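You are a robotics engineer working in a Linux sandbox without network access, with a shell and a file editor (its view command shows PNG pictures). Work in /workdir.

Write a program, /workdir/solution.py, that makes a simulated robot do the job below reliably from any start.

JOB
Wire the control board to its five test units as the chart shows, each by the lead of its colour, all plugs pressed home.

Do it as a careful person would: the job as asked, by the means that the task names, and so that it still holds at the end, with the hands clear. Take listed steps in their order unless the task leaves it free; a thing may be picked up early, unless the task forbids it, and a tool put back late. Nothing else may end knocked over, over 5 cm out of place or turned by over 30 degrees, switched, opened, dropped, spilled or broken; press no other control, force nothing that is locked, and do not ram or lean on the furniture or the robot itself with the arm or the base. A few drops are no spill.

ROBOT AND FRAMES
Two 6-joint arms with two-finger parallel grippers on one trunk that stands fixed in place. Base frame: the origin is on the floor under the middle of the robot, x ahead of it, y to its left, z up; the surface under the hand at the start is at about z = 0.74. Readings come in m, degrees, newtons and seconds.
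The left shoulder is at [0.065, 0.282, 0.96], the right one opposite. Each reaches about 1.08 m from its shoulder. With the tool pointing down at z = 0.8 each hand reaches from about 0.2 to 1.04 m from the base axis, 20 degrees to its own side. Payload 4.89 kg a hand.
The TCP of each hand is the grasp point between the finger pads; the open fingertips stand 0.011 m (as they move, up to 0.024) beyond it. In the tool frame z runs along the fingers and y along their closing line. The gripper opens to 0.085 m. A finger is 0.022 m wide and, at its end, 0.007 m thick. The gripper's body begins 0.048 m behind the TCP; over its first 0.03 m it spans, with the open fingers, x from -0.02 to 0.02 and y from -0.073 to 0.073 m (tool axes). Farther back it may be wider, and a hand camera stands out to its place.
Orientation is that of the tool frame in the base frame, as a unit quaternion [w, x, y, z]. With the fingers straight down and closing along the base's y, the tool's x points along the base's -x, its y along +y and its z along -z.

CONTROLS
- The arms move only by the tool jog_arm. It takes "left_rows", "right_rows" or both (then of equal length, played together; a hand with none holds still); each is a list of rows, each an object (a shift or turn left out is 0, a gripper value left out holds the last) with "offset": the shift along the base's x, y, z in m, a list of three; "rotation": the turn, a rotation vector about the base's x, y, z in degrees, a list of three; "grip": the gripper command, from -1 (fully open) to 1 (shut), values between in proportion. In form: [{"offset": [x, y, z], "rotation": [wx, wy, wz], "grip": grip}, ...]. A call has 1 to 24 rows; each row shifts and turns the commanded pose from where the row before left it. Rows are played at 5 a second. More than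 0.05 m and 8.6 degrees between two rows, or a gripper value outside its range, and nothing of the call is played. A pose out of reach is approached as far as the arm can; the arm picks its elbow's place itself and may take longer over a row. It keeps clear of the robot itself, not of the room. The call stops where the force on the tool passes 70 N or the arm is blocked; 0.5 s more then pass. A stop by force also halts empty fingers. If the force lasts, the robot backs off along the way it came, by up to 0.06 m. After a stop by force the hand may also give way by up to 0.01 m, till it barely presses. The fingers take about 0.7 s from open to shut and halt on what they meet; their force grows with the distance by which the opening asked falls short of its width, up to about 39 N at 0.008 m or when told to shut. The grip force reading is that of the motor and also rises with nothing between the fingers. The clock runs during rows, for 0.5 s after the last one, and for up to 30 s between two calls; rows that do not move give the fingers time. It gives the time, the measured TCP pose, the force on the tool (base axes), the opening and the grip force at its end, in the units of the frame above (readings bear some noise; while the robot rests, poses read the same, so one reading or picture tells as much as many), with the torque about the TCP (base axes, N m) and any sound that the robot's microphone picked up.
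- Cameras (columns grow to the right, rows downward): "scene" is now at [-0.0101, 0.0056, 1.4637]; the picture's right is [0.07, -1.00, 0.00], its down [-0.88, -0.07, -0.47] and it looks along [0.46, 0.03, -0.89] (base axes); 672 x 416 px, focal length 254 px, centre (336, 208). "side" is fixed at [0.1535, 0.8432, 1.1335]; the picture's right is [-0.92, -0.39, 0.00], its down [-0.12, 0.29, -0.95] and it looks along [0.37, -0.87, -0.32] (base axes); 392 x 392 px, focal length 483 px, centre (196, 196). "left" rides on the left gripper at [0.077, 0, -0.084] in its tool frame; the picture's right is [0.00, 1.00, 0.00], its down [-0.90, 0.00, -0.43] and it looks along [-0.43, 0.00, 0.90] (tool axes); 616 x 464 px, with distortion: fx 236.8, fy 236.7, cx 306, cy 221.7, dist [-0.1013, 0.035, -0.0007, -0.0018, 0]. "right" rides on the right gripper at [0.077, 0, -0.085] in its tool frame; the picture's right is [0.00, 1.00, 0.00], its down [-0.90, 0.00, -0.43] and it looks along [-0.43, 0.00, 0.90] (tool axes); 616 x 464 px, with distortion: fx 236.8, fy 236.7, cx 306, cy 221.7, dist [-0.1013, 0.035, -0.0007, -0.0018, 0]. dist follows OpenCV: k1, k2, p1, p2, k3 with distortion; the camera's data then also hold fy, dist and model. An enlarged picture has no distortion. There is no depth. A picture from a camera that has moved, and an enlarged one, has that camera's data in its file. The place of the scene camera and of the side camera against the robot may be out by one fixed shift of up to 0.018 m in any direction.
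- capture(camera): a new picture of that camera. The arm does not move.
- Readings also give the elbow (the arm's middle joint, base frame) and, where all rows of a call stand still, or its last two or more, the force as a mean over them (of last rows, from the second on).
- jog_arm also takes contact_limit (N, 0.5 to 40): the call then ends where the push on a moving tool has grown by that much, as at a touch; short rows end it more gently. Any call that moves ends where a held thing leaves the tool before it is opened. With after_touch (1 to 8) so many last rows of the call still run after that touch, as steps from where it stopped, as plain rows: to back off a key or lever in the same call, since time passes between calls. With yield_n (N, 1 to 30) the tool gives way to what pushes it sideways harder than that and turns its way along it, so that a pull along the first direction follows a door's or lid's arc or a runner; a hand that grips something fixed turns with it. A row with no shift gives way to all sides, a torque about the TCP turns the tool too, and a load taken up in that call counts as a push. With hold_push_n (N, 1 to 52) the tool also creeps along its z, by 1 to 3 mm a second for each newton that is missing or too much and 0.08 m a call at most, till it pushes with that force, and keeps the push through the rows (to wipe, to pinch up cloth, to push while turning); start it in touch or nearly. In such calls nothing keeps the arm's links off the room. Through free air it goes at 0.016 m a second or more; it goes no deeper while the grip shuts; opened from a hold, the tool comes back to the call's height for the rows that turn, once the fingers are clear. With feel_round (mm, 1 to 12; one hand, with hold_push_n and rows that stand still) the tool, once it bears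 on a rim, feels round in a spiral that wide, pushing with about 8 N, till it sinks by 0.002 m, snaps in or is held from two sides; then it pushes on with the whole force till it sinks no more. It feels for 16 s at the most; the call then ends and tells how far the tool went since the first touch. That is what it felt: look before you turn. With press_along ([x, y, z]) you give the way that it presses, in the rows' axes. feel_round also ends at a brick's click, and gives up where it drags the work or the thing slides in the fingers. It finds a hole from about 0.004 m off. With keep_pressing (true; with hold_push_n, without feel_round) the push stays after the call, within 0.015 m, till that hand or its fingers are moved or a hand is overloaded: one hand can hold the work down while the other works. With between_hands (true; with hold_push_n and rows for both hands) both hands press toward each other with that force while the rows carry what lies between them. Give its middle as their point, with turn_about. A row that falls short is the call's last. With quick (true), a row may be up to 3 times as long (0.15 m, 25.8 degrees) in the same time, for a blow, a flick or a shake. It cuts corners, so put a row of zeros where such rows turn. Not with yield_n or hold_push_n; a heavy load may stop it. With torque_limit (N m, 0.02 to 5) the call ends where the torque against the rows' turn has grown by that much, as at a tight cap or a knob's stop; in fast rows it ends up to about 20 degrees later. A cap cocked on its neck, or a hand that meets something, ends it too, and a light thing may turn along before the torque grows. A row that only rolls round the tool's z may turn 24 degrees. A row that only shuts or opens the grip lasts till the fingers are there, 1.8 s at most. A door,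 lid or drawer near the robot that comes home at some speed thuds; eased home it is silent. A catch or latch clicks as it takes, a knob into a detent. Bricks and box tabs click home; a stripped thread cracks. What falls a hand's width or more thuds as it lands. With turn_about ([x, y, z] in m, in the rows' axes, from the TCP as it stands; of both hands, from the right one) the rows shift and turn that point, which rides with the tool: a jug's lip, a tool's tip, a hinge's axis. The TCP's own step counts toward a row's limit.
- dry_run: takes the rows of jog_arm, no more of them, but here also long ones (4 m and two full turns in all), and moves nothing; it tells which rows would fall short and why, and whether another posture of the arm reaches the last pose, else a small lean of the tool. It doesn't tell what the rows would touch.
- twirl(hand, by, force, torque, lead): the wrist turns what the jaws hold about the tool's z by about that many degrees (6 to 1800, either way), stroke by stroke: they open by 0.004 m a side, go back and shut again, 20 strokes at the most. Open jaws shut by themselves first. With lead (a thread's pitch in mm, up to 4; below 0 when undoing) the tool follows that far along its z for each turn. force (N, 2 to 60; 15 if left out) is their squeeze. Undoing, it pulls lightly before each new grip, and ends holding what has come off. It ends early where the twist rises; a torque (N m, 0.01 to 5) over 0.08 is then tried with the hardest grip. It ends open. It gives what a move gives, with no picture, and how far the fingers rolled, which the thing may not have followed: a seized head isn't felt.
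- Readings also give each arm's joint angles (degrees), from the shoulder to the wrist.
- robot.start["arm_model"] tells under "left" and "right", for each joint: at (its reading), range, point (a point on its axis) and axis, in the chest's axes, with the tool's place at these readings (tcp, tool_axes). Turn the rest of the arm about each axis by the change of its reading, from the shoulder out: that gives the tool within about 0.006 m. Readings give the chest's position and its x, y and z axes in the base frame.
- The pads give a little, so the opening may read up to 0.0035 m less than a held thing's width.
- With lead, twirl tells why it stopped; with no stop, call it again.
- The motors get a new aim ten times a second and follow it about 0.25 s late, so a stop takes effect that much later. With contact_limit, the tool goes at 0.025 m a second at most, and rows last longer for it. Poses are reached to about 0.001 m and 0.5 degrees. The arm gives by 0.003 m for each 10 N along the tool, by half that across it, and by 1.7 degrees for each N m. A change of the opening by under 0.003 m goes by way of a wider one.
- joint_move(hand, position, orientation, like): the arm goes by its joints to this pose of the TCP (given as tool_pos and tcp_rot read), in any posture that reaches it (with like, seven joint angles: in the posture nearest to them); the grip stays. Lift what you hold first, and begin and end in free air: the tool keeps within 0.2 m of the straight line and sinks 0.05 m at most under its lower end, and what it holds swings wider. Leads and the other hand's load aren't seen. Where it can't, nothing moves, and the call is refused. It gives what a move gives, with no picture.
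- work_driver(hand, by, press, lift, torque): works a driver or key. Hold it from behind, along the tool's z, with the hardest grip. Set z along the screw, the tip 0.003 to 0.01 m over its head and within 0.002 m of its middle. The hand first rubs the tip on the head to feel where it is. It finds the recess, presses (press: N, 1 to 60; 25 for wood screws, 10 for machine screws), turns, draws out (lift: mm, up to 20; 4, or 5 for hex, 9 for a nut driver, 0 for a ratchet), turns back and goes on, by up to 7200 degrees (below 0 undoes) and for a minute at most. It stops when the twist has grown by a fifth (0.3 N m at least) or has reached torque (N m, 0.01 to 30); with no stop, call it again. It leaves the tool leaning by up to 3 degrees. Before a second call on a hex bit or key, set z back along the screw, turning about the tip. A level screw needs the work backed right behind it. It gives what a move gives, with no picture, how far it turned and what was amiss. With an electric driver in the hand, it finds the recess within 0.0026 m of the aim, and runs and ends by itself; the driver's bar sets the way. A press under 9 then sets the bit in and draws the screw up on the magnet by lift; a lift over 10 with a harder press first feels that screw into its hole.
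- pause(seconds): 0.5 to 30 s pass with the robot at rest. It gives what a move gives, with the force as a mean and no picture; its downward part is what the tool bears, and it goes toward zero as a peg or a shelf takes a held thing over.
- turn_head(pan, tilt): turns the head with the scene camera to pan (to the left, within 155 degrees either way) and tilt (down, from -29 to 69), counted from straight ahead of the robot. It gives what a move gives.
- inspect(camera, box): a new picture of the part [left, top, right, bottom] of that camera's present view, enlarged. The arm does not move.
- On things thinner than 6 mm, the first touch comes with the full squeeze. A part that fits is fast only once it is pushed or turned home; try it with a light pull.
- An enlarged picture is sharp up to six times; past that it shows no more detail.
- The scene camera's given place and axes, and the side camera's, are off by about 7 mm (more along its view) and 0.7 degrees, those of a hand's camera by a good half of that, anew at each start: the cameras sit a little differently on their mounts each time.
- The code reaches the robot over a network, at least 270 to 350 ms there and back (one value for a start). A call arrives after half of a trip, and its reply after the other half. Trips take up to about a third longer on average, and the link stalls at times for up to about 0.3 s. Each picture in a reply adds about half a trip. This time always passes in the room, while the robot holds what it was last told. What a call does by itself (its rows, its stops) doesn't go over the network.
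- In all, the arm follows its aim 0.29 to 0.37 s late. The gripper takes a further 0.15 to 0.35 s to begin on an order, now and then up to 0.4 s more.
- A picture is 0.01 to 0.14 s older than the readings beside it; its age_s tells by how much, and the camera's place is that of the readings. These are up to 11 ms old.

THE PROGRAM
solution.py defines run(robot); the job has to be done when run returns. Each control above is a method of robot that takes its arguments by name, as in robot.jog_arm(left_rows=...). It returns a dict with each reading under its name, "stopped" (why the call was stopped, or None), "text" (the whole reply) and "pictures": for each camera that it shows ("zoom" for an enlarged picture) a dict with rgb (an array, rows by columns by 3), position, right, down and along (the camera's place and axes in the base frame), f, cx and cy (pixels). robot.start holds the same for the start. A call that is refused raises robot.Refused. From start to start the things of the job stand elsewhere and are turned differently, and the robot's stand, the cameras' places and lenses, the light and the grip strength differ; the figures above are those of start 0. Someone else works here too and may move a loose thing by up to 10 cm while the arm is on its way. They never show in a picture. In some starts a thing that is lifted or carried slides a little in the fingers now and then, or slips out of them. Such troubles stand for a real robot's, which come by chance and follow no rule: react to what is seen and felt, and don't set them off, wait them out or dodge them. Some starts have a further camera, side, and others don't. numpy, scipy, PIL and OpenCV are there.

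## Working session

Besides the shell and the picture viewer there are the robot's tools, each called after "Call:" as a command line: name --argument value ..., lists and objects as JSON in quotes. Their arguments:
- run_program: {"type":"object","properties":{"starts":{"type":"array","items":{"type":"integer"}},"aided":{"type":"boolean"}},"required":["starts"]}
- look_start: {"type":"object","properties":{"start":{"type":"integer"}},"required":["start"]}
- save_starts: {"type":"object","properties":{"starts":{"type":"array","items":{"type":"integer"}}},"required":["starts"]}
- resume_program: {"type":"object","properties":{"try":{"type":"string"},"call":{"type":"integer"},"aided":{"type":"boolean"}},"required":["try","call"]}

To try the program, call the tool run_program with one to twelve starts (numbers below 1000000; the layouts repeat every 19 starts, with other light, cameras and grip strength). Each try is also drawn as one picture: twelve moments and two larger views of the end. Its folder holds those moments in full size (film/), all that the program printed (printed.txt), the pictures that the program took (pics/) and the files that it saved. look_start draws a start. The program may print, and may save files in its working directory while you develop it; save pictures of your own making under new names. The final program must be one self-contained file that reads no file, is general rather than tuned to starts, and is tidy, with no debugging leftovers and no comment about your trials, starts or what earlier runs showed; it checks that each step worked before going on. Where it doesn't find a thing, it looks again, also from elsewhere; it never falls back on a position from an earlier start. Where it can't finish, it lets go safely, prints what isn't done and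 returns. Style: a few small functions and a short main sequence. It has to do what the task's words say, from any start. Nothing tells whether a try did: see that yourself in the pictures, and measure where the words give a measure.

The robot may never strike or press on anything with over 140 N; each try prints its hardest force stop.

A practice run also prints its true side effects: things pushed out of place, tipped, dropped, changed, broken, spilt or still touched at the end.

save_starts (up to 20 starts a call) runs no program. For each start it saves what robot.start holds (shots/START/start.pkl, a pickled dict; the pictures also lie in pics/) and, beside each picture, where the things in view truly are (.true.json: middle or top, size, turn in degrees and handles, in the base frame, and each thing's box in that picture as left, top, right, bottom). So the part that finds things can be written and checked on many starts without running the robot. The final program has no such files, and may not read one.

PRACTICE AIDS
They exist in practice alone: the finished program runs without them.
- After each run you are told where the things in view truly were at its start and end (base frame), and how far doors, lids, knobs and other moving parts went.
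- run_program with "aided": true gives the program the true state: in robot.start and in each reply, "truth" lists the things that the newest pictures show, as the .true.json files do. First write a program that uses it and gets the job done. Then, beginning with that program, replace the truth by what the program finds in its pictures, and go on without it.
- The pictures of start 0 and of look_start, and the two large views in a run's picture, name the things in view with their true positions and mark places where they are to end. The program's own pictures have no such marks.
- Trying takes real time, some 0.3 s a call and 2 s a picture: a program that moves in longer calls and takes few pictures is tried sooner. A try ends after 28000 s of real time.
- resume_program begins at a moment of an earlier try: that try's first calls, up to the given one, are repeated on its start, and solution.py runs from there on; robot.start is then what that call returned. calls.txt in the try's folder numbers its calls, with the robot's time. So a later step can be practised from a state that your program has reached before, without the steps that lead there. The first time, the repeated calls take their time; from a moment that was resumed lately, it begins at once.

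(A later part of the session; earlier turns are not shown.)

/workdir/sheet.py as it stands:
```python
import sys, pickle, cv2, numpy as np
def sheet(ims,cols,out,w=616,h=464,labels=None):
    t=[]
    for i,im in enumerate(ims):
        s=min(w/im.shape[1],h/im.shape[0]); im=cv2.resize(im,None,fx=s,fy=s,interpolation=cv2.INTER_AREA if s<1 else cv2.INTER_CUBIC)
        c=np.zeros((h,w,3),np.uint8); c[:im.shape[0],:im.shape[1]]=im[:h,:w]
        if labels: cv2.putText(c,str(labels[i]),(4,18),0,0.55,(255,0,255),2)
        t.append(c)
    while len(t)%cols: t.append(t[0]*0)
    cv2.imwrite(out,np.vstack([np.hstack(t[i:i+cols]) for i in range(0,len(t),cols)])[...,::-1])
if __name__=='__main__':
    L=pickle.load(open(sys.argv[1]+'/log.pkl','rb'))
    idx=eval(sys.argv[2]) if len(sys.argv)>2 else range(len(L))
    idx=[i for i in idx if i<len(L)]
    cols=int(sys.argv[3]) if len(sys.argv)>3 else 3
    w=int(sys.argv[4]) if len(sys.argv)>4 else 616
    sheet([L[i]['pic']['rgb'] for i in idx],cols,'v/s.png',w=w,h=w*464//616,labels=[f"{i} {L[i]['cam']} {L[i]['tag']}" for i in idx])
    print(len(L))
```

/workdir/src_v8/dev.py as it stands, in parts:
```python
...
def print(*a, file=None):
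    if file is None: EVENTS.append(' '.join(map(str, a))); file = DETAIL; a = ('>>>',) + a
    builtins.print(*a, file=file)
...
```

View /workdir/v/s.png

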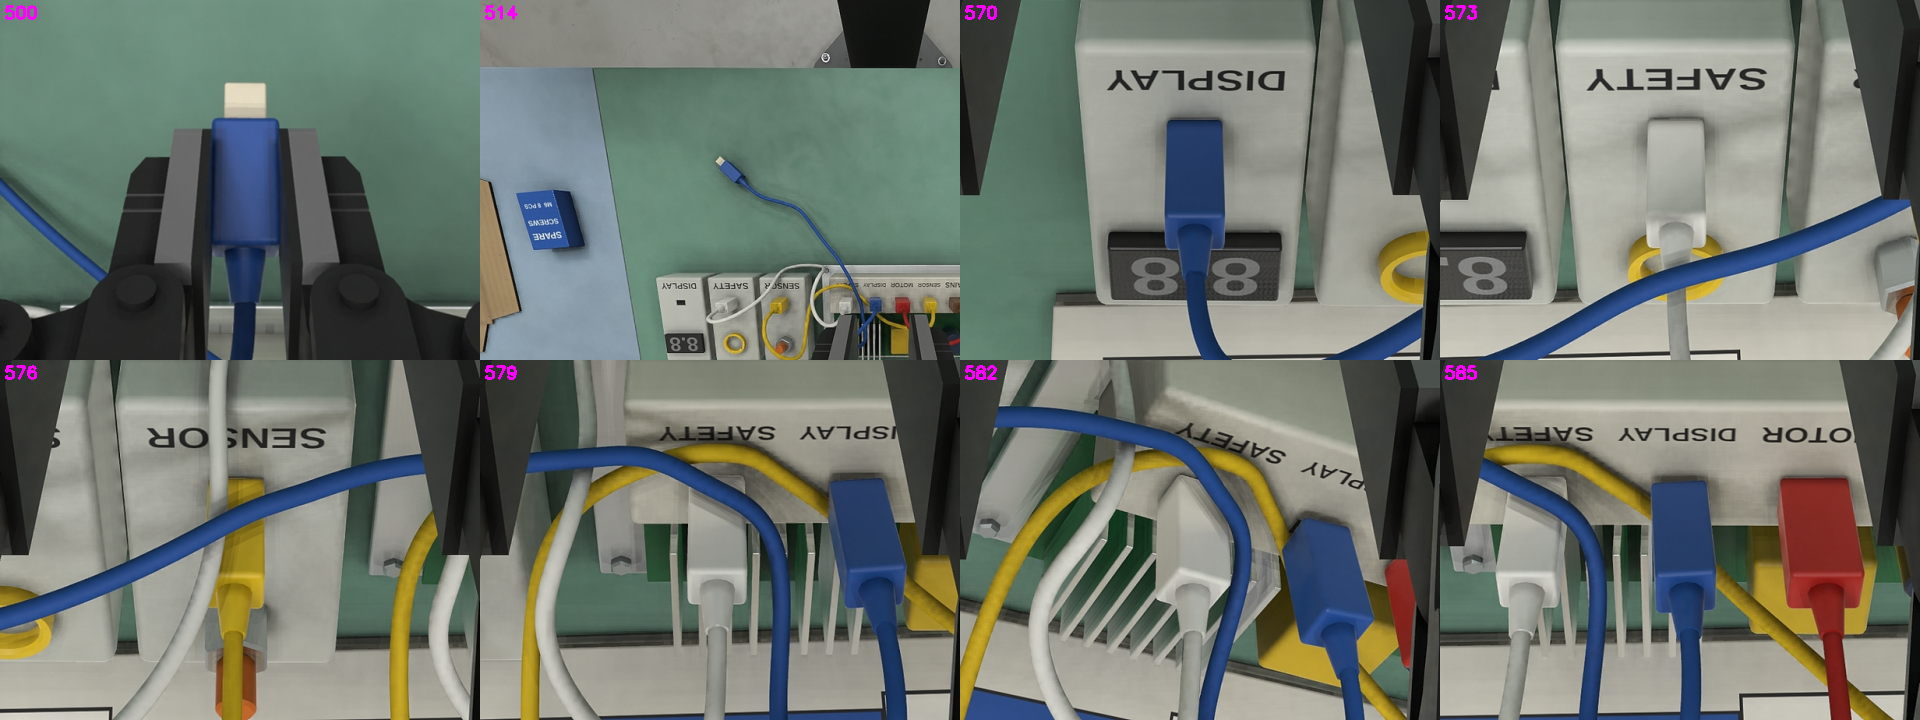

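```bash
cd /workdir && cat > pv.py <<'P'
import sys,cv2,glob
from sheet import sheet
run,a,b=sys.argv[1],int(sys.argv[2]),int(sys.argv[3]); cols=int(sys.argv[4]); w=int(sys.argv[5])
fs=[f for f in sorted(glob.glob(f'runs/{run}/pics/*_zoom.png')) if a<=int(f.split('/')[-1].split('_')[0])<=b]
sheet([cv2.imread(f)[...,::-1] for f in fs],cols,'v/s.png',w=w,h=w*3//4,labels=[f.split('/')[-1].split('_')[0] for f in fs]); print(len(fs))
P
cat runs/026_start102/printed.txt; python3 pv.py 026_start102 145 345 8 240
```

```text
yellow lead: the plug cannot be seated as it is held
blue lead: something was in the fingers' way
All five leads are plugged in.
35
```

View /workdir/v/s.png

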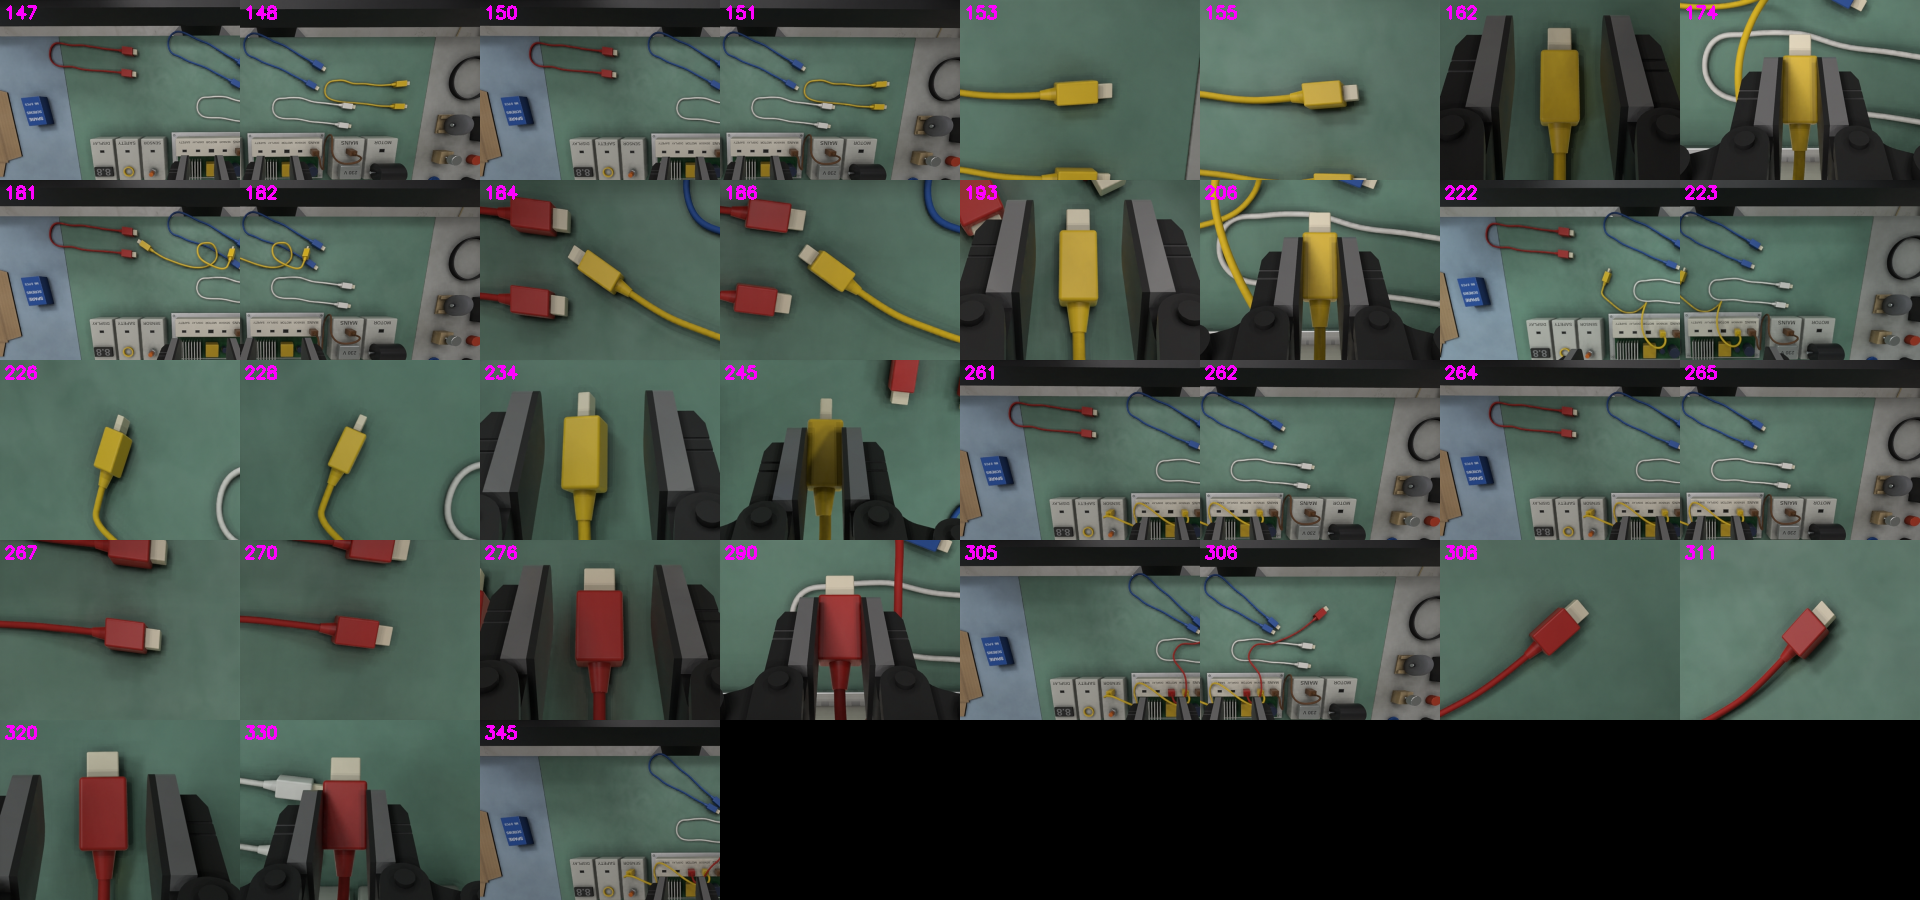

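```bash
cd /workdir && python3 pv.py 026_start102 425 720 9 214; sed -n '490,624p' runs/026_start102/calls.txt | awk '{printf "%s:%s:%s ", $1,$2,substr($4,1,3)}'
```

```text
57
490:1052.1:ins 491:1054.5:jog 492:1056.6:jog 493:1056.9:ins 494:1059.3:jog 495:1061.5:jog 496:1061.8:ins 497:1064.0:jog 498:1066.2:jog 499:1066.5:ins 500:1068.9:jog 501:1071.5:jog 502:1071.8:ins 503:1074.2:jog 504:1077.4:jog 505:1077.7:ins 506:1080.2:jog 507:1082.7:jog 508:1083.1:ins 509:1085.6:jog 510:1087.4:jog 511:1091.2:jog 512:1096.2:jog 513:1099.4:jog 514:1100.8:jog 515:1102.1:jog 516:1104.1:jog 517:1106.1:jog 518:1108.2:jog 519:1110.0:jog 520:1112.2:jog 521:1114.0:jog 522:1116.6:jog 523:1116.9:ins 524:1119.2:jog 525:1121.1:jog 526:1121.5:ins 527:1123.8:jog 528:1125.8:jog 529:1126.2:ins 530:1128.5:jog 531:1131.1:jog 532:1131.5:ins 533:1133.8:jog 534:1137.0:jog 535:1137.3:ins 536:1139.7:jog 537:1142.3:jog 538:1142.5:ins 539:1144.9:jog 540:1147.3:jog 541:1147.6:ins 542:1149.5:jog 543:1151.3:jog 544:1154.7:jog 545:1158.9:jog 546:1159.2:ins 547:1161.5:jog 548:1163.7:jog 549:1164.1:ins 550:1166.4:jog 551:1168.6:jog 552:1169.0:ins 553:1171.4:jog 554:1173.6:jog 555:1174.0:ins 556:1176.4:jog 557:1179.0:jog 558:1179.4:ins 559:1181.8:jog 560:1185.0:jog 561:1185.3:ins 562:1187.6:jog 563:1190.1:jog 564:1190.5:ins 565:1192.8:jog 566:1194.6:jog 567:1198.4:jog 568:1203.4:jog 569:1206.7:jog 570:1208.0:jog 571:1209.4:jog 572:1215.6:jog 573:1217.6:jog 574:1219.5:jog 575:1221.7:jog 576:1223.9:jog 577:1225.7:jog 578:1228.3:jog 579:1228.6:ins 580:1231.0:jog 581:1232.9:jog 582:1233.2:ins 583:1235.5:jog 584:1237.5:jog 585:1237.8:ins 586:1240.2:jog 587:1242.8:jog 588:1243.1:ins 589:1245.4:jog 590:1248.6:jog 591:1248.9:ins 592:1251.2:jog 593:1253.9:jog 594:1254.2:ins 595:1256.6:jog 596:1258.8:jog 597:1259.1:ins 598:1261.1:jog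 599:1262.9:jog 600:1266.3:jog 601:1270.4:jog 602:1270.8:ins 603:1273.1:jog 604:1275.3:jog 605:1275.6:ins 606:1277.9:jog 607:1280.1:jog 608:1280.4:ins 609:1282.7:jog 610:1284.9:jog 611:1285.2:ins 612:1287.5:jog 613:1290.0:jog 614:1290.4:ins 615:1292.7:jog 616:1295.9:jog 617:1296.2:ins 618:1298.5:jog 619:1301.1:jog 620:1301.5:ins 621:1303.5:jog 622:1304.9:jog 623:1306.7:jog 624:1310.5:jog 
```

View /workdir/v/s.png

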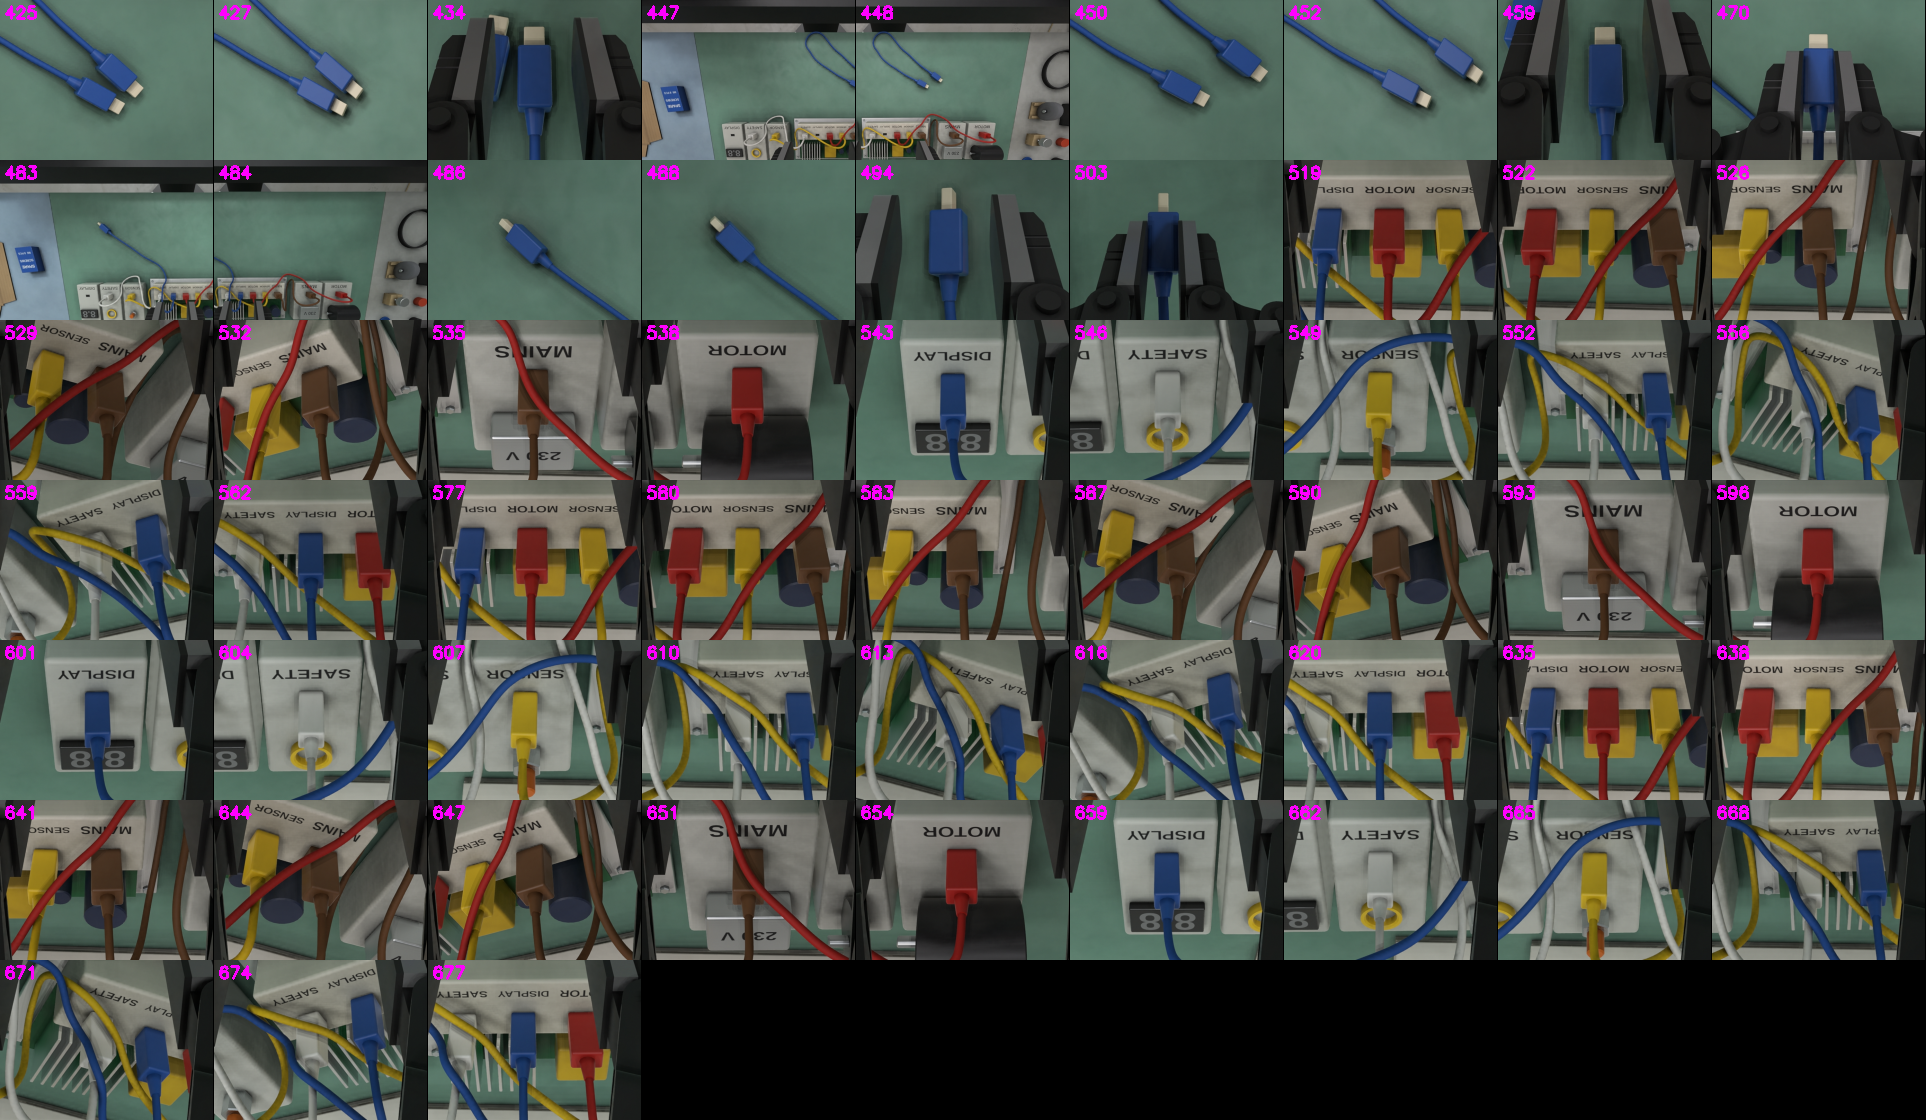

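```bash
cd /workdir; ls; md5sum solution.py final_v8.py; wc -l src/*.py; cat build.sh
```

```text
__pycache__
build.sh
cal0.pkl
chk.py
chk2.py
d.sh
dv.py
ev.py
exp.py
exp1.py
final_v8.py
fit_m_0.025.pkl
fit_m_0.pkl
fit_n_0.01.pkl
fit_n_0.02.pkl
fit_n_0.04.pkl
fit_n_0.pkl
held.pkl
held13.pkl
hist.py
ik.py
keep_dev.py
lib0.py
meas.py
mkheld.py
mont.py
o1.txt
o2.txt
off.py
pics
plan.py
pv.py
runs
seat.py
seated19.pkl
seated22.pkl
sheet.py
shots
solution.py
src
src_v1
src_v2
src_v3
src_v4
src_v5
src_v6
src_v7
src_v8
st.py
start0
t1.py
t10.py
t11.py
t12.py
t13.py
t14.py
t15.py
t16.py
t17.py
t18.py
t19.py
t2.py
t20.py
t21.py
t22.py
t23.py
t24.py
t25.py
t26.py
t27.py
t28.py
t29.py
t3.py
t30.py
t31.py
t32.py
t33.py
t34.py
t35.py
t36.py
t37.py
t38.py
t39.py
t4.py
t5.py
t6.py
t7.py
t8.py
t9.py
tr.py
tri.py
v
dd2d06348b6ae3630f7f5dce70079405  solution.py
dd2d06348b6ae3630f7f5dce70079405  final_v8.py
  114 src/a_base.py
  223 src/b2_plug.py
  142 src/b_survey.py
  181 src/c_hand.py
  161 src/d_plan.py
   89 src/dev.py
  368 src/e_work.py
   38 src/lay.py
   25 src/probe.py
   92 src/proto.py
   31 src/reach.py
 1464 total
#!/bin/sh
cd /workdir/src
cat a_base.py b_survey.py b2_plug.py c_hand.py d_plan.py e_work.py $1 > ../solution.py
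python3 -m py_compile ../solution.py && wc -l ../solution.py
```

```bash
cd /workdir; cat src/e_work.py
```

```text
# ---------------------------------------------------------------- finding loose plugs

def overview(hand, bench, station=(0, 0)):
    """Pictures of the bench to the right and to the left of a station, each with the point it is aimed at."""
    hand.rise(bench.table + 0.22)
    x, y = np.array([bench.row - 0.04, bench.middle]) + station
    hand.move((np.array([x, y, bench.table + 0.28]), tool_axes(0, -15)))
    aims = [np.array([x - 0.1, y + side, bench.table + 0.01]) for side in (-0.19, 0.19)]
    return [(hand.look(aim, 0.2), aim) for aim in aims]


def plug_spots(bench, colour, views):
    """Where loose plugs of a colour may lie and whether they lie free; those on the open bench first."""
    spots = []
    for view, aim in views:
        seated = [unit(bench.home(key).centre - view.place) for key in bench.seated(colour)]
        for lump in lumps(view, colour, aim, 0.3):
            raised = view.point(view.pixel(lump), bench.top + 0.01)
            spot = raised if bench.on_row(raised) else lump
            if spot[0] > bench.row - BENCH_DEPTH and abs(spot[1]) < 0.55 \
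                    and all(np.linalg.norm(np.cross(spot - view.place, ray)) > 0.014 for ray in seated) \
                    and all(np.linalg.norm(spot - other) > 0.012 for other, _ in spots):
                spots.append((spot, lies_free(view, colour, lump)))

    def remoteness(spot, free):
        return abs(bench.row - 0.16 - spot[0]) + max(abs(spot[1] - bench.middle) - 0.36, 0) + 0.06 * (not free)

    return sorted(spots, key=lambda entry: remoteness(*entry))


def open_leads(hand, bench):
    """The leads still to be connected, one by one; a lead with another one across its plugs waits."""
    waiting = [colour for colour in ORDER if bench.empty(colour)]
    while waiting:
        views = overview(hand, bench)
        free = (colour for colour in waiting if any(clear for _, clear in plug_spots(bench, colour, views)[:1]))
        colour = next(free, waiting[0])
        waiting.remove(colour)
        yield colour


def measure_plug(hand, bench, colour, spot):
    """The pose of the plug at about this spot, from two views; None if there is no plug."""
    for _ in range(2):
        stations = [np.r_[spot[:2] + shift, bench.table + 0.22] for shift in ([0.04, -0.07], [0.12, 0.07])]
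        views = []
        for station in sorted(stations, key=lambda station: np.linalg.norm(station - hand.place)):
            hand.move((station, tool_axes(0, -10)))
            views.append(hand.look(spot, 0.05))
        sightings = [lumps(view, colour, spot, 0.07) for view in views]
        meetings = [meeting_point(views, pair) for pair in product(*sightings)]
        centres = [point for point, miss in meetings if miss < 0.004 and -0.004 < point[2] - bench.table < 0.12]
        spot = min(centres or [spot], key=lambda point: np.linalg.norm(point - spot))
        if all(view.sees(plan_grid(spot, 0.022, 0.022, 0.022)).all() for view in views):
            break
    plug = fit_plug(colour, views, spot)
    if plug.quality < 0.5 or any(np.linalg.norm(plug.centre - bench.home(key).centre) < 0.008 for key in bench.filled):
        return None
    flat = plug.squared(Z)
    flat.centre[2] = bench.table + flat.width(Z) / 2
    level = np.all(np.abs(plug.axes - flat.axes)[2] < [0.13, 0.26, 0.26])
    return flat if level and abs(plug.centre[2] - flat.centre[2]) < 0.0035 else plug


def loose_plugs(hand, bench, colour, other_first):
    """The lead's loose plugs, one by one; looks from further places till all of them are found."""
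    found, tried = [], []
    for station in ((0, 0), (-0.08, -0.2), (-0.08, 0.2), (0.14, 0)):
        spots = [spot for spot, _ in plug_spots(bench, colour, overview(hand, bench, station))[:4]]
        if other_first and not bench.seated(colour):
            spots[:2] = spots[:2][::-1]
        for spot in spots:
            if any(np.linalg.norm(spot - other) < 0.008 for other in tried):
                continue
            tried.append(spot)
            plug = measure_plug(hand, bench, colour, spot)
            if plug and all(np.linalg.norm(plug.centre - other.centre) > 0.008 for other in found):
                found.append(plug)
                yield plug
                if len(found) == len(bench.empty(colour)):
                    return


# ---------------------------------------------------------------- handling plugs

def comb_clear(hand, bench, plug):
    """Push its neighbours away from a plug: draw the parted fingers along it and spread them."""
    back = -unit(plug.axes[:, 0] * [1, 1, 0])
    axes = tool_axes(np.degrees(np.arctan2(back[1], back[0])), 0)
    middle = np.r_[plug.centre[:2], bench.table + FINGER_END + 0.005]
    hand.rise(middle[2] + 0.04)
    for start in (0.03, -0.035, 0.05, -0.055):
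        first, last = middle + start * back, middle - np.sign(start) * 0.03 * back
        if min(bench.room(hand, place, axes, 0.055) for place in (first, last)) > 0:
            hand.go((first + 0.025 * Z, axes))
            if hand.creep(first, axes) < 0.003:
                hand.move((last, axes), (middle, axes), contact_limit=6)
                return hand.open_to(0.055)
            hand.go((first + 0.025 * Z, axes))


def pick_up(hand, bench, plug, grip):
    """Take a plug and lift it; gives its expected pose in the tool's frame."""
    hand.open_to(grip.opening(plug))
    hand.go(*way_down(bench, *grip.pose(plug)))
    plug = fit_again(hand.look(plug.centre, 0.03), plug)
    place, axes = grip.pose(plug)
    if plug.quality < 0.2 or bench.room(hand, place, axes, grip.opening(plug)) < -0.008:
        raise Trouble("the plug has moved")
    hand.creep(place + 0.012 * Z, axes)
    if hand.creep(place, axes) > grip.depth + 0.003:
        comb_clear(hand, bench, plug)
        raise Trouble("something was in the fingers' way")
    held = grip.held(plug)
    held.centre += (place - hand.place) @ axes * [1, 0, 1]
    hand.shut()
    hand.rise(bench.table + 0.12)
    if hand.gap < 0.003:
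        hand.open_to(0.03)
        raise Trouble("the fingers missed the plug")
    return held


def draw_clear(hand, bench, colour, again):
    """Lift the whole lead off its neighbours and lay its other plug on the open bench, on the side of its unit."""
    side, foot = bench.side(colour), np.array([bench.row, bench.sockets[colour, "port"][1], bench.table])
    over = foot + [-0.18, side * (0.12 + again * RANDOM.uniform(-0.04, 0.02)), 0]
    axes, top = tool_axes(side * (100 - again * RANDOM.uniform(0, 50)), -15), over + (0.5 if again else 0.41) * Z
    if not hand.move((np.array([top[0], hand.place[1], top[2]]), axes), (top, axes), contact_limit=6):
        raise Trouble("the lead was caught on something or slipped out")
    hand.move((over + 0.36 * Z, axes), (foot + [-0.13, 0, 0.145], axes))


def measure_held(hand, expected):
    """The pose that the plug really has between the pads."""
    if abs(hand.gap - 0.0145) > 0.0028:
        raise Trouble("the plug is not square between the pads")
    outside = expected.carried(hand.place, hand.axes)
    view, closing = hand.look(outside.centre, 0.032), hand.axes[:, 1]
    rolled = Plug(outside.colour, outside.centre, outside.axes @ turn(X, 90))
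    fits = [fit_held_plug(view, guess, closing) for guess in (outside, rolled)]
    plug = max(fits, key=lambda fit: fit.quality - 100 * abs(fit.width(closing) - hand.gap) + 0.08 * (fit is fits[0]))
    if plug.quality < 0:
        raise Trouble("the plug is not seen between the pads")
    held = plug.seen_from(hand.place, hand.axes)
    held.centre[1] = 0
    return held


def press_firmly(hand):
    """Press the held plug to the bottom of its socket and ease off again."""
    for push in (26, 2):
        hand.play([{}] * 5, hold_push_n=push, press_along=[0, 0, -1])


def press_home(hand, held):
    """Feel for the socket, too gently to snap in over a cord; after the snap set the plug upright and press."""
    low, upright, hand.sounds = hand.place[2] - 0.0095, hand.axes, ""
    hand.play([{}] * 5, hold_push_n=16, feel_round=6, press_along=[0, 0, -1])
    if "snap" in hand.sounds or hand.place[2] < low:
        hand.move((hand.place + (hand.axes - upright) @ held.tip, upright))
        if "snap" not in hand.sounds:  # nearly home: take it higher up, for a cord may lie under the fingers
            hand.open_to(hand.gap + 0.004)
            hand.move((hand.place + 0.003 * Z, upright))
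            hand.shut()
            hand.play([{}] * 5, hold_push_n=16, press_along=[0, 0, -1])
            low += 0.003
    if "snap" in hand.sounds:
        press_firmly(hand)
    return "snap" in hand.sounds and hand.place[2] < low


def sweep_mouth(hand, place, axes, stroke):
    """Push cords off a socket's mouth with the plug's tip."""
    hand.move((place - stroke + 0.028 * Z, axes))
    hand.move((place - stroke + 0.006 * Z, axes), contact_limit=3)
    low = np.r_[place[:2], np.clip(hand.place[2] + 0.001, place[2] + 0.01, place[2] + 0.012)]
    hand.move((low - stroke, axes), (low + stroke, axes), contact_limit=9)


def let_go(hand):
    """Open a little and back out along the fingers, clear of the cords."""
    hand.open_to(hand.gap + 0.009)
    hand.move((hand.place - 0.16 * hand.axes[:, 2], hand.axes))


def plug_in(hand, bench, held):
    """Seat the held plug. It is measured before each try; later tries sweep the socket and aim off a little."""
    target = seating(hand, bench, held, -0.002)
    for way in (0, 1, -1):
        if target:
            hand.go(way_in(bench, *target[1:])[0])
            held = measure_held(hand, held)
            target = seating(hand, bench, held) or seating(hand, bench, held, -0.005)
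        if not target:
            raise Trouble("the plug cannot be seated as it is held")
        key, place, axes = target
        ahead = way * unit(axes[:, 2] * [1, 1, 0])
        hand.go(*way_in(bench, place, axes)[1:])
        if way:
            sweep_mouth(hand, place, axes, 0.017 * ahead)
        hand.creep(place + 0.002 * ahead + 0.012 * Z, axes)
        if press_home(hand, held):
            bench.filled.add(key)
            return let_go(hand)
        hand.go((hand.place + 0.02 * Z, axes), way_in(bench, place, axes)[1])
    raise Trouble("the plug did not go in")


def lay_down(hand, bench, held):
    """Put the held plug on the open bench, pointing away from the lead's other plug."""
    port, seated = (held.colour, "port"), bench.seated(held.colour)
    side = bench.side(held.colour) * (1 if port in seated else -1)
    anchor = bench.sockets[seated[0]][1] if seated else bench.sockets[port][1] - 0.07 * side
    spot = np.array([bench.row - 0.18, anchor + 0.09 * side, bench.table + 0.075])
    spot[:2] += RANDOM.uniform(-0.015, 0.015, 2)
    axes = tool_axes(-30 * side, np.clip(-np.degrees(np.arcsin(held.axes[2, 0])), -50, 0))
    hand.rise(bench.table + 0.145)
    hand.move((spot + 0.07 * Z, axes), (spot, axes))
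    hand.move((spot - 0.047 * Z, axes), contact_limit=5)
    hand.open_to(0.04)


def hand_across(hands, bench, key):
    """The hand with more room in front of a socket: that of the other side."""
    return min(hands, key=lambda hand: hand.side * (bench.sockets[key][1] - 0.1))


def take_seated(hand, bench, key):
    """Close the fingers on a seated plug; gives its pose in the tool's frame, or None if the socket is empty."""
    plug = bench.home(key)
    hand.open_to(plug.width(Y) + 0.009)
    for slant, lift in ((35, 0.005), (48, 0.001), (24, 0.005)):
        place, axes = Grip(180, 0, slant, 0.008).pose(plug)
        place = place + lift * Z
        hand.rise(bench.table + 0.2)
        hand.go((np.array([bench.row - 0.13, place[1], bench.table + 0.2]), axes), (place - 0.05 * X + 0.02 * Z, axes))
        if hand.creep(place, axes) < 0.004 and hand.load < 4.5:
            hand.shut()
            return plug.seen_from(place, axes) if hand.gap > 0.009 else None
        hand.move((hand.place - 0.16 * axes[:, 2], axes))
    raise Trouble("the seated plug is out of reach")


def unplug(hand, bench, key):
    """Pull a seated plug out again, to start its lead afresh."""
    held = take_seated(hand, bench, key)
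    bench.filled.discard(key)
    if held is None:
        let_go(hand)
        raise Trouble("the plug had come out")
    hand.move((hand.place + 0.025 * Z, hand.axes), (hand.place - 0.09 * X + 0.09 * Z, hand.axes))
    return held


def take_plug(hands, bench, colour, failures):
    """Take a plug of this lead, at best so that it can be seated at once; gives the hand and what it holds."""
    spread, awkward, seated = 1.5 * min(failures, 2), [], bench.seated(colour)
    if seated and bench.side(colour) < 0:
        hands = hands[::-1]
    if not seated or failures % 4 < 3:
        for plug in loose_plugs(hands[0], bench, colour, other_first=failures % 2):
            for hand in hands:
                grip = grip_to_seat(hand, bench, plug, spread)
                if grip:
                    return hand, pick_up(hand, bench, plug, grip)
            awkward.append(plug)
    if (colour, "unit") not in seated:
        for plug, hand in product(awkward, hands):
            grip = grip_to_move(hand, bench, plug, spread)
            if grip:
                return hand, pick_up(hand, bench, plug, grip)
    if not seated:
        raise Trouble("no plug was found that can be taken")
    hand = hand_across(hands, bench, seated[0])
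    return hand, unplug(hand, bench, seated[0])


def connect_lead(hands, bench, colour):
    """Seat the lead's loose plugs; one that will not go in is laid down and taken anew."""
    failures = 0
    while bench.empty(colour) and failures < 9:
        hand, seated = None, bench.seated(colour)
        try:
            hand, held = take_plug(hands, bench, colour, failures)
            if not bench.seated(colour):
                failures += len(seated)
                draw_clear(hand, bench, colour, again=failures > 0)
            plug_in(hand, bench, held)
        except Trouble as trouble:
            failures += 1
            print(f"{colour} lead: {trouble}")
            if hand and hand.gap > 0.003:
                lay_down(hand, bench, held)


# ---------------------------------------------------------------- checking the result

def standing_out(hand, bench, key):
    """How far a seated plug stands out, or None if it is hidden; a cord before it can mislead a single view."""
    home, heights = bench.home(key), []
    for yaw in (0, 25, -25):
        place, axes = home.centre + turn(Z, yaw) @ [-0.13, 0, 0.065], tool_axes(yaw, 5)
        hand.rise(bench.table + 0.2)
        hand.move((place + 0.09 * Z, axes), (place, axes))
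        plug = fit_seated_plug(hand.look(home.centre, 0.03), home)
        if plug.quality > 0.05:
            heights.append(plug.tip[2] - home.tip[2])
            if heights[-1] < PROUD:
                break
    return min(heights, default=None)


def doubtful_plugs(hands, bench, pressed):
    """The sockets whose plugs stand out, or are hidden and have not been pressed a second time."""
    doubtful = []
    for hand in hands:
        hand.open_to(0.04)
        keys = [key for key in bench.filled if hand.side * (bench.sockets[key][1] - bench.middle) > 0]
        for key in sorted(keys, key=lambda key: bench.sockets[key][1]):
            height = standing_out(hand, bench, key)
            if (height is None and key not in pressed) or (height or 0) > PROUD:
                doubtful.append(key)
    return doubtful


def press_again(hands, bench, key):
    """Feel for a plug in its socket and press it home; tells whether that was done."""
    hand = hand_across(hands, bench, key)
    try:
        if take_seated(hand, bench, key):
            press_firmly(hand)
        else:
            bench.filled.discard(key)
        let_go(hand)
        return key in bench.filled
    except Trouble as trouble:
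        print(f"{key[0]} lead: {trouble}")
        return False


def wire_up(hands, bench):
    """Connect the leads and mend what a look at the plugs shows; gives the sockets that are still not right."""
    doubtful, pressed = [], set()
    for _ in range(4):
        for key in doubtful:
            if press_again(hands, bench, key):
                pressed.add(key)
        for colour in open_leads(hands[0], bench):
            connect_lead(hands, bench, colour)
        doubtful = doubtful_plugs(hands, bench, pressed)
        if not doubtful and len(bench.filled) == len(bench.sockets):
            break
    return [key for key in bench.sockets if key in doubtful or key not in bench.filled]


def run(robot):
    hands = left, right = Hand(robot, "left"), Hand(robot, "right")
    left.other, right.other = right, left
    try:
        amiss = [" ".join(key) for key in wire_up(hands, Bench(survey(left, right)))]
        print("Not pressed home: " + ", ".join(amiss) if amiss else "All five leads are plugged in.")
    except (Trouble, robot.Refused) as trouble:
        print(f"The wiring is not finished: {trouble}.")
    for hand in hands:
        with suppress(Trouble):
            hand.open_to(0.04)
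            hand.park()
```

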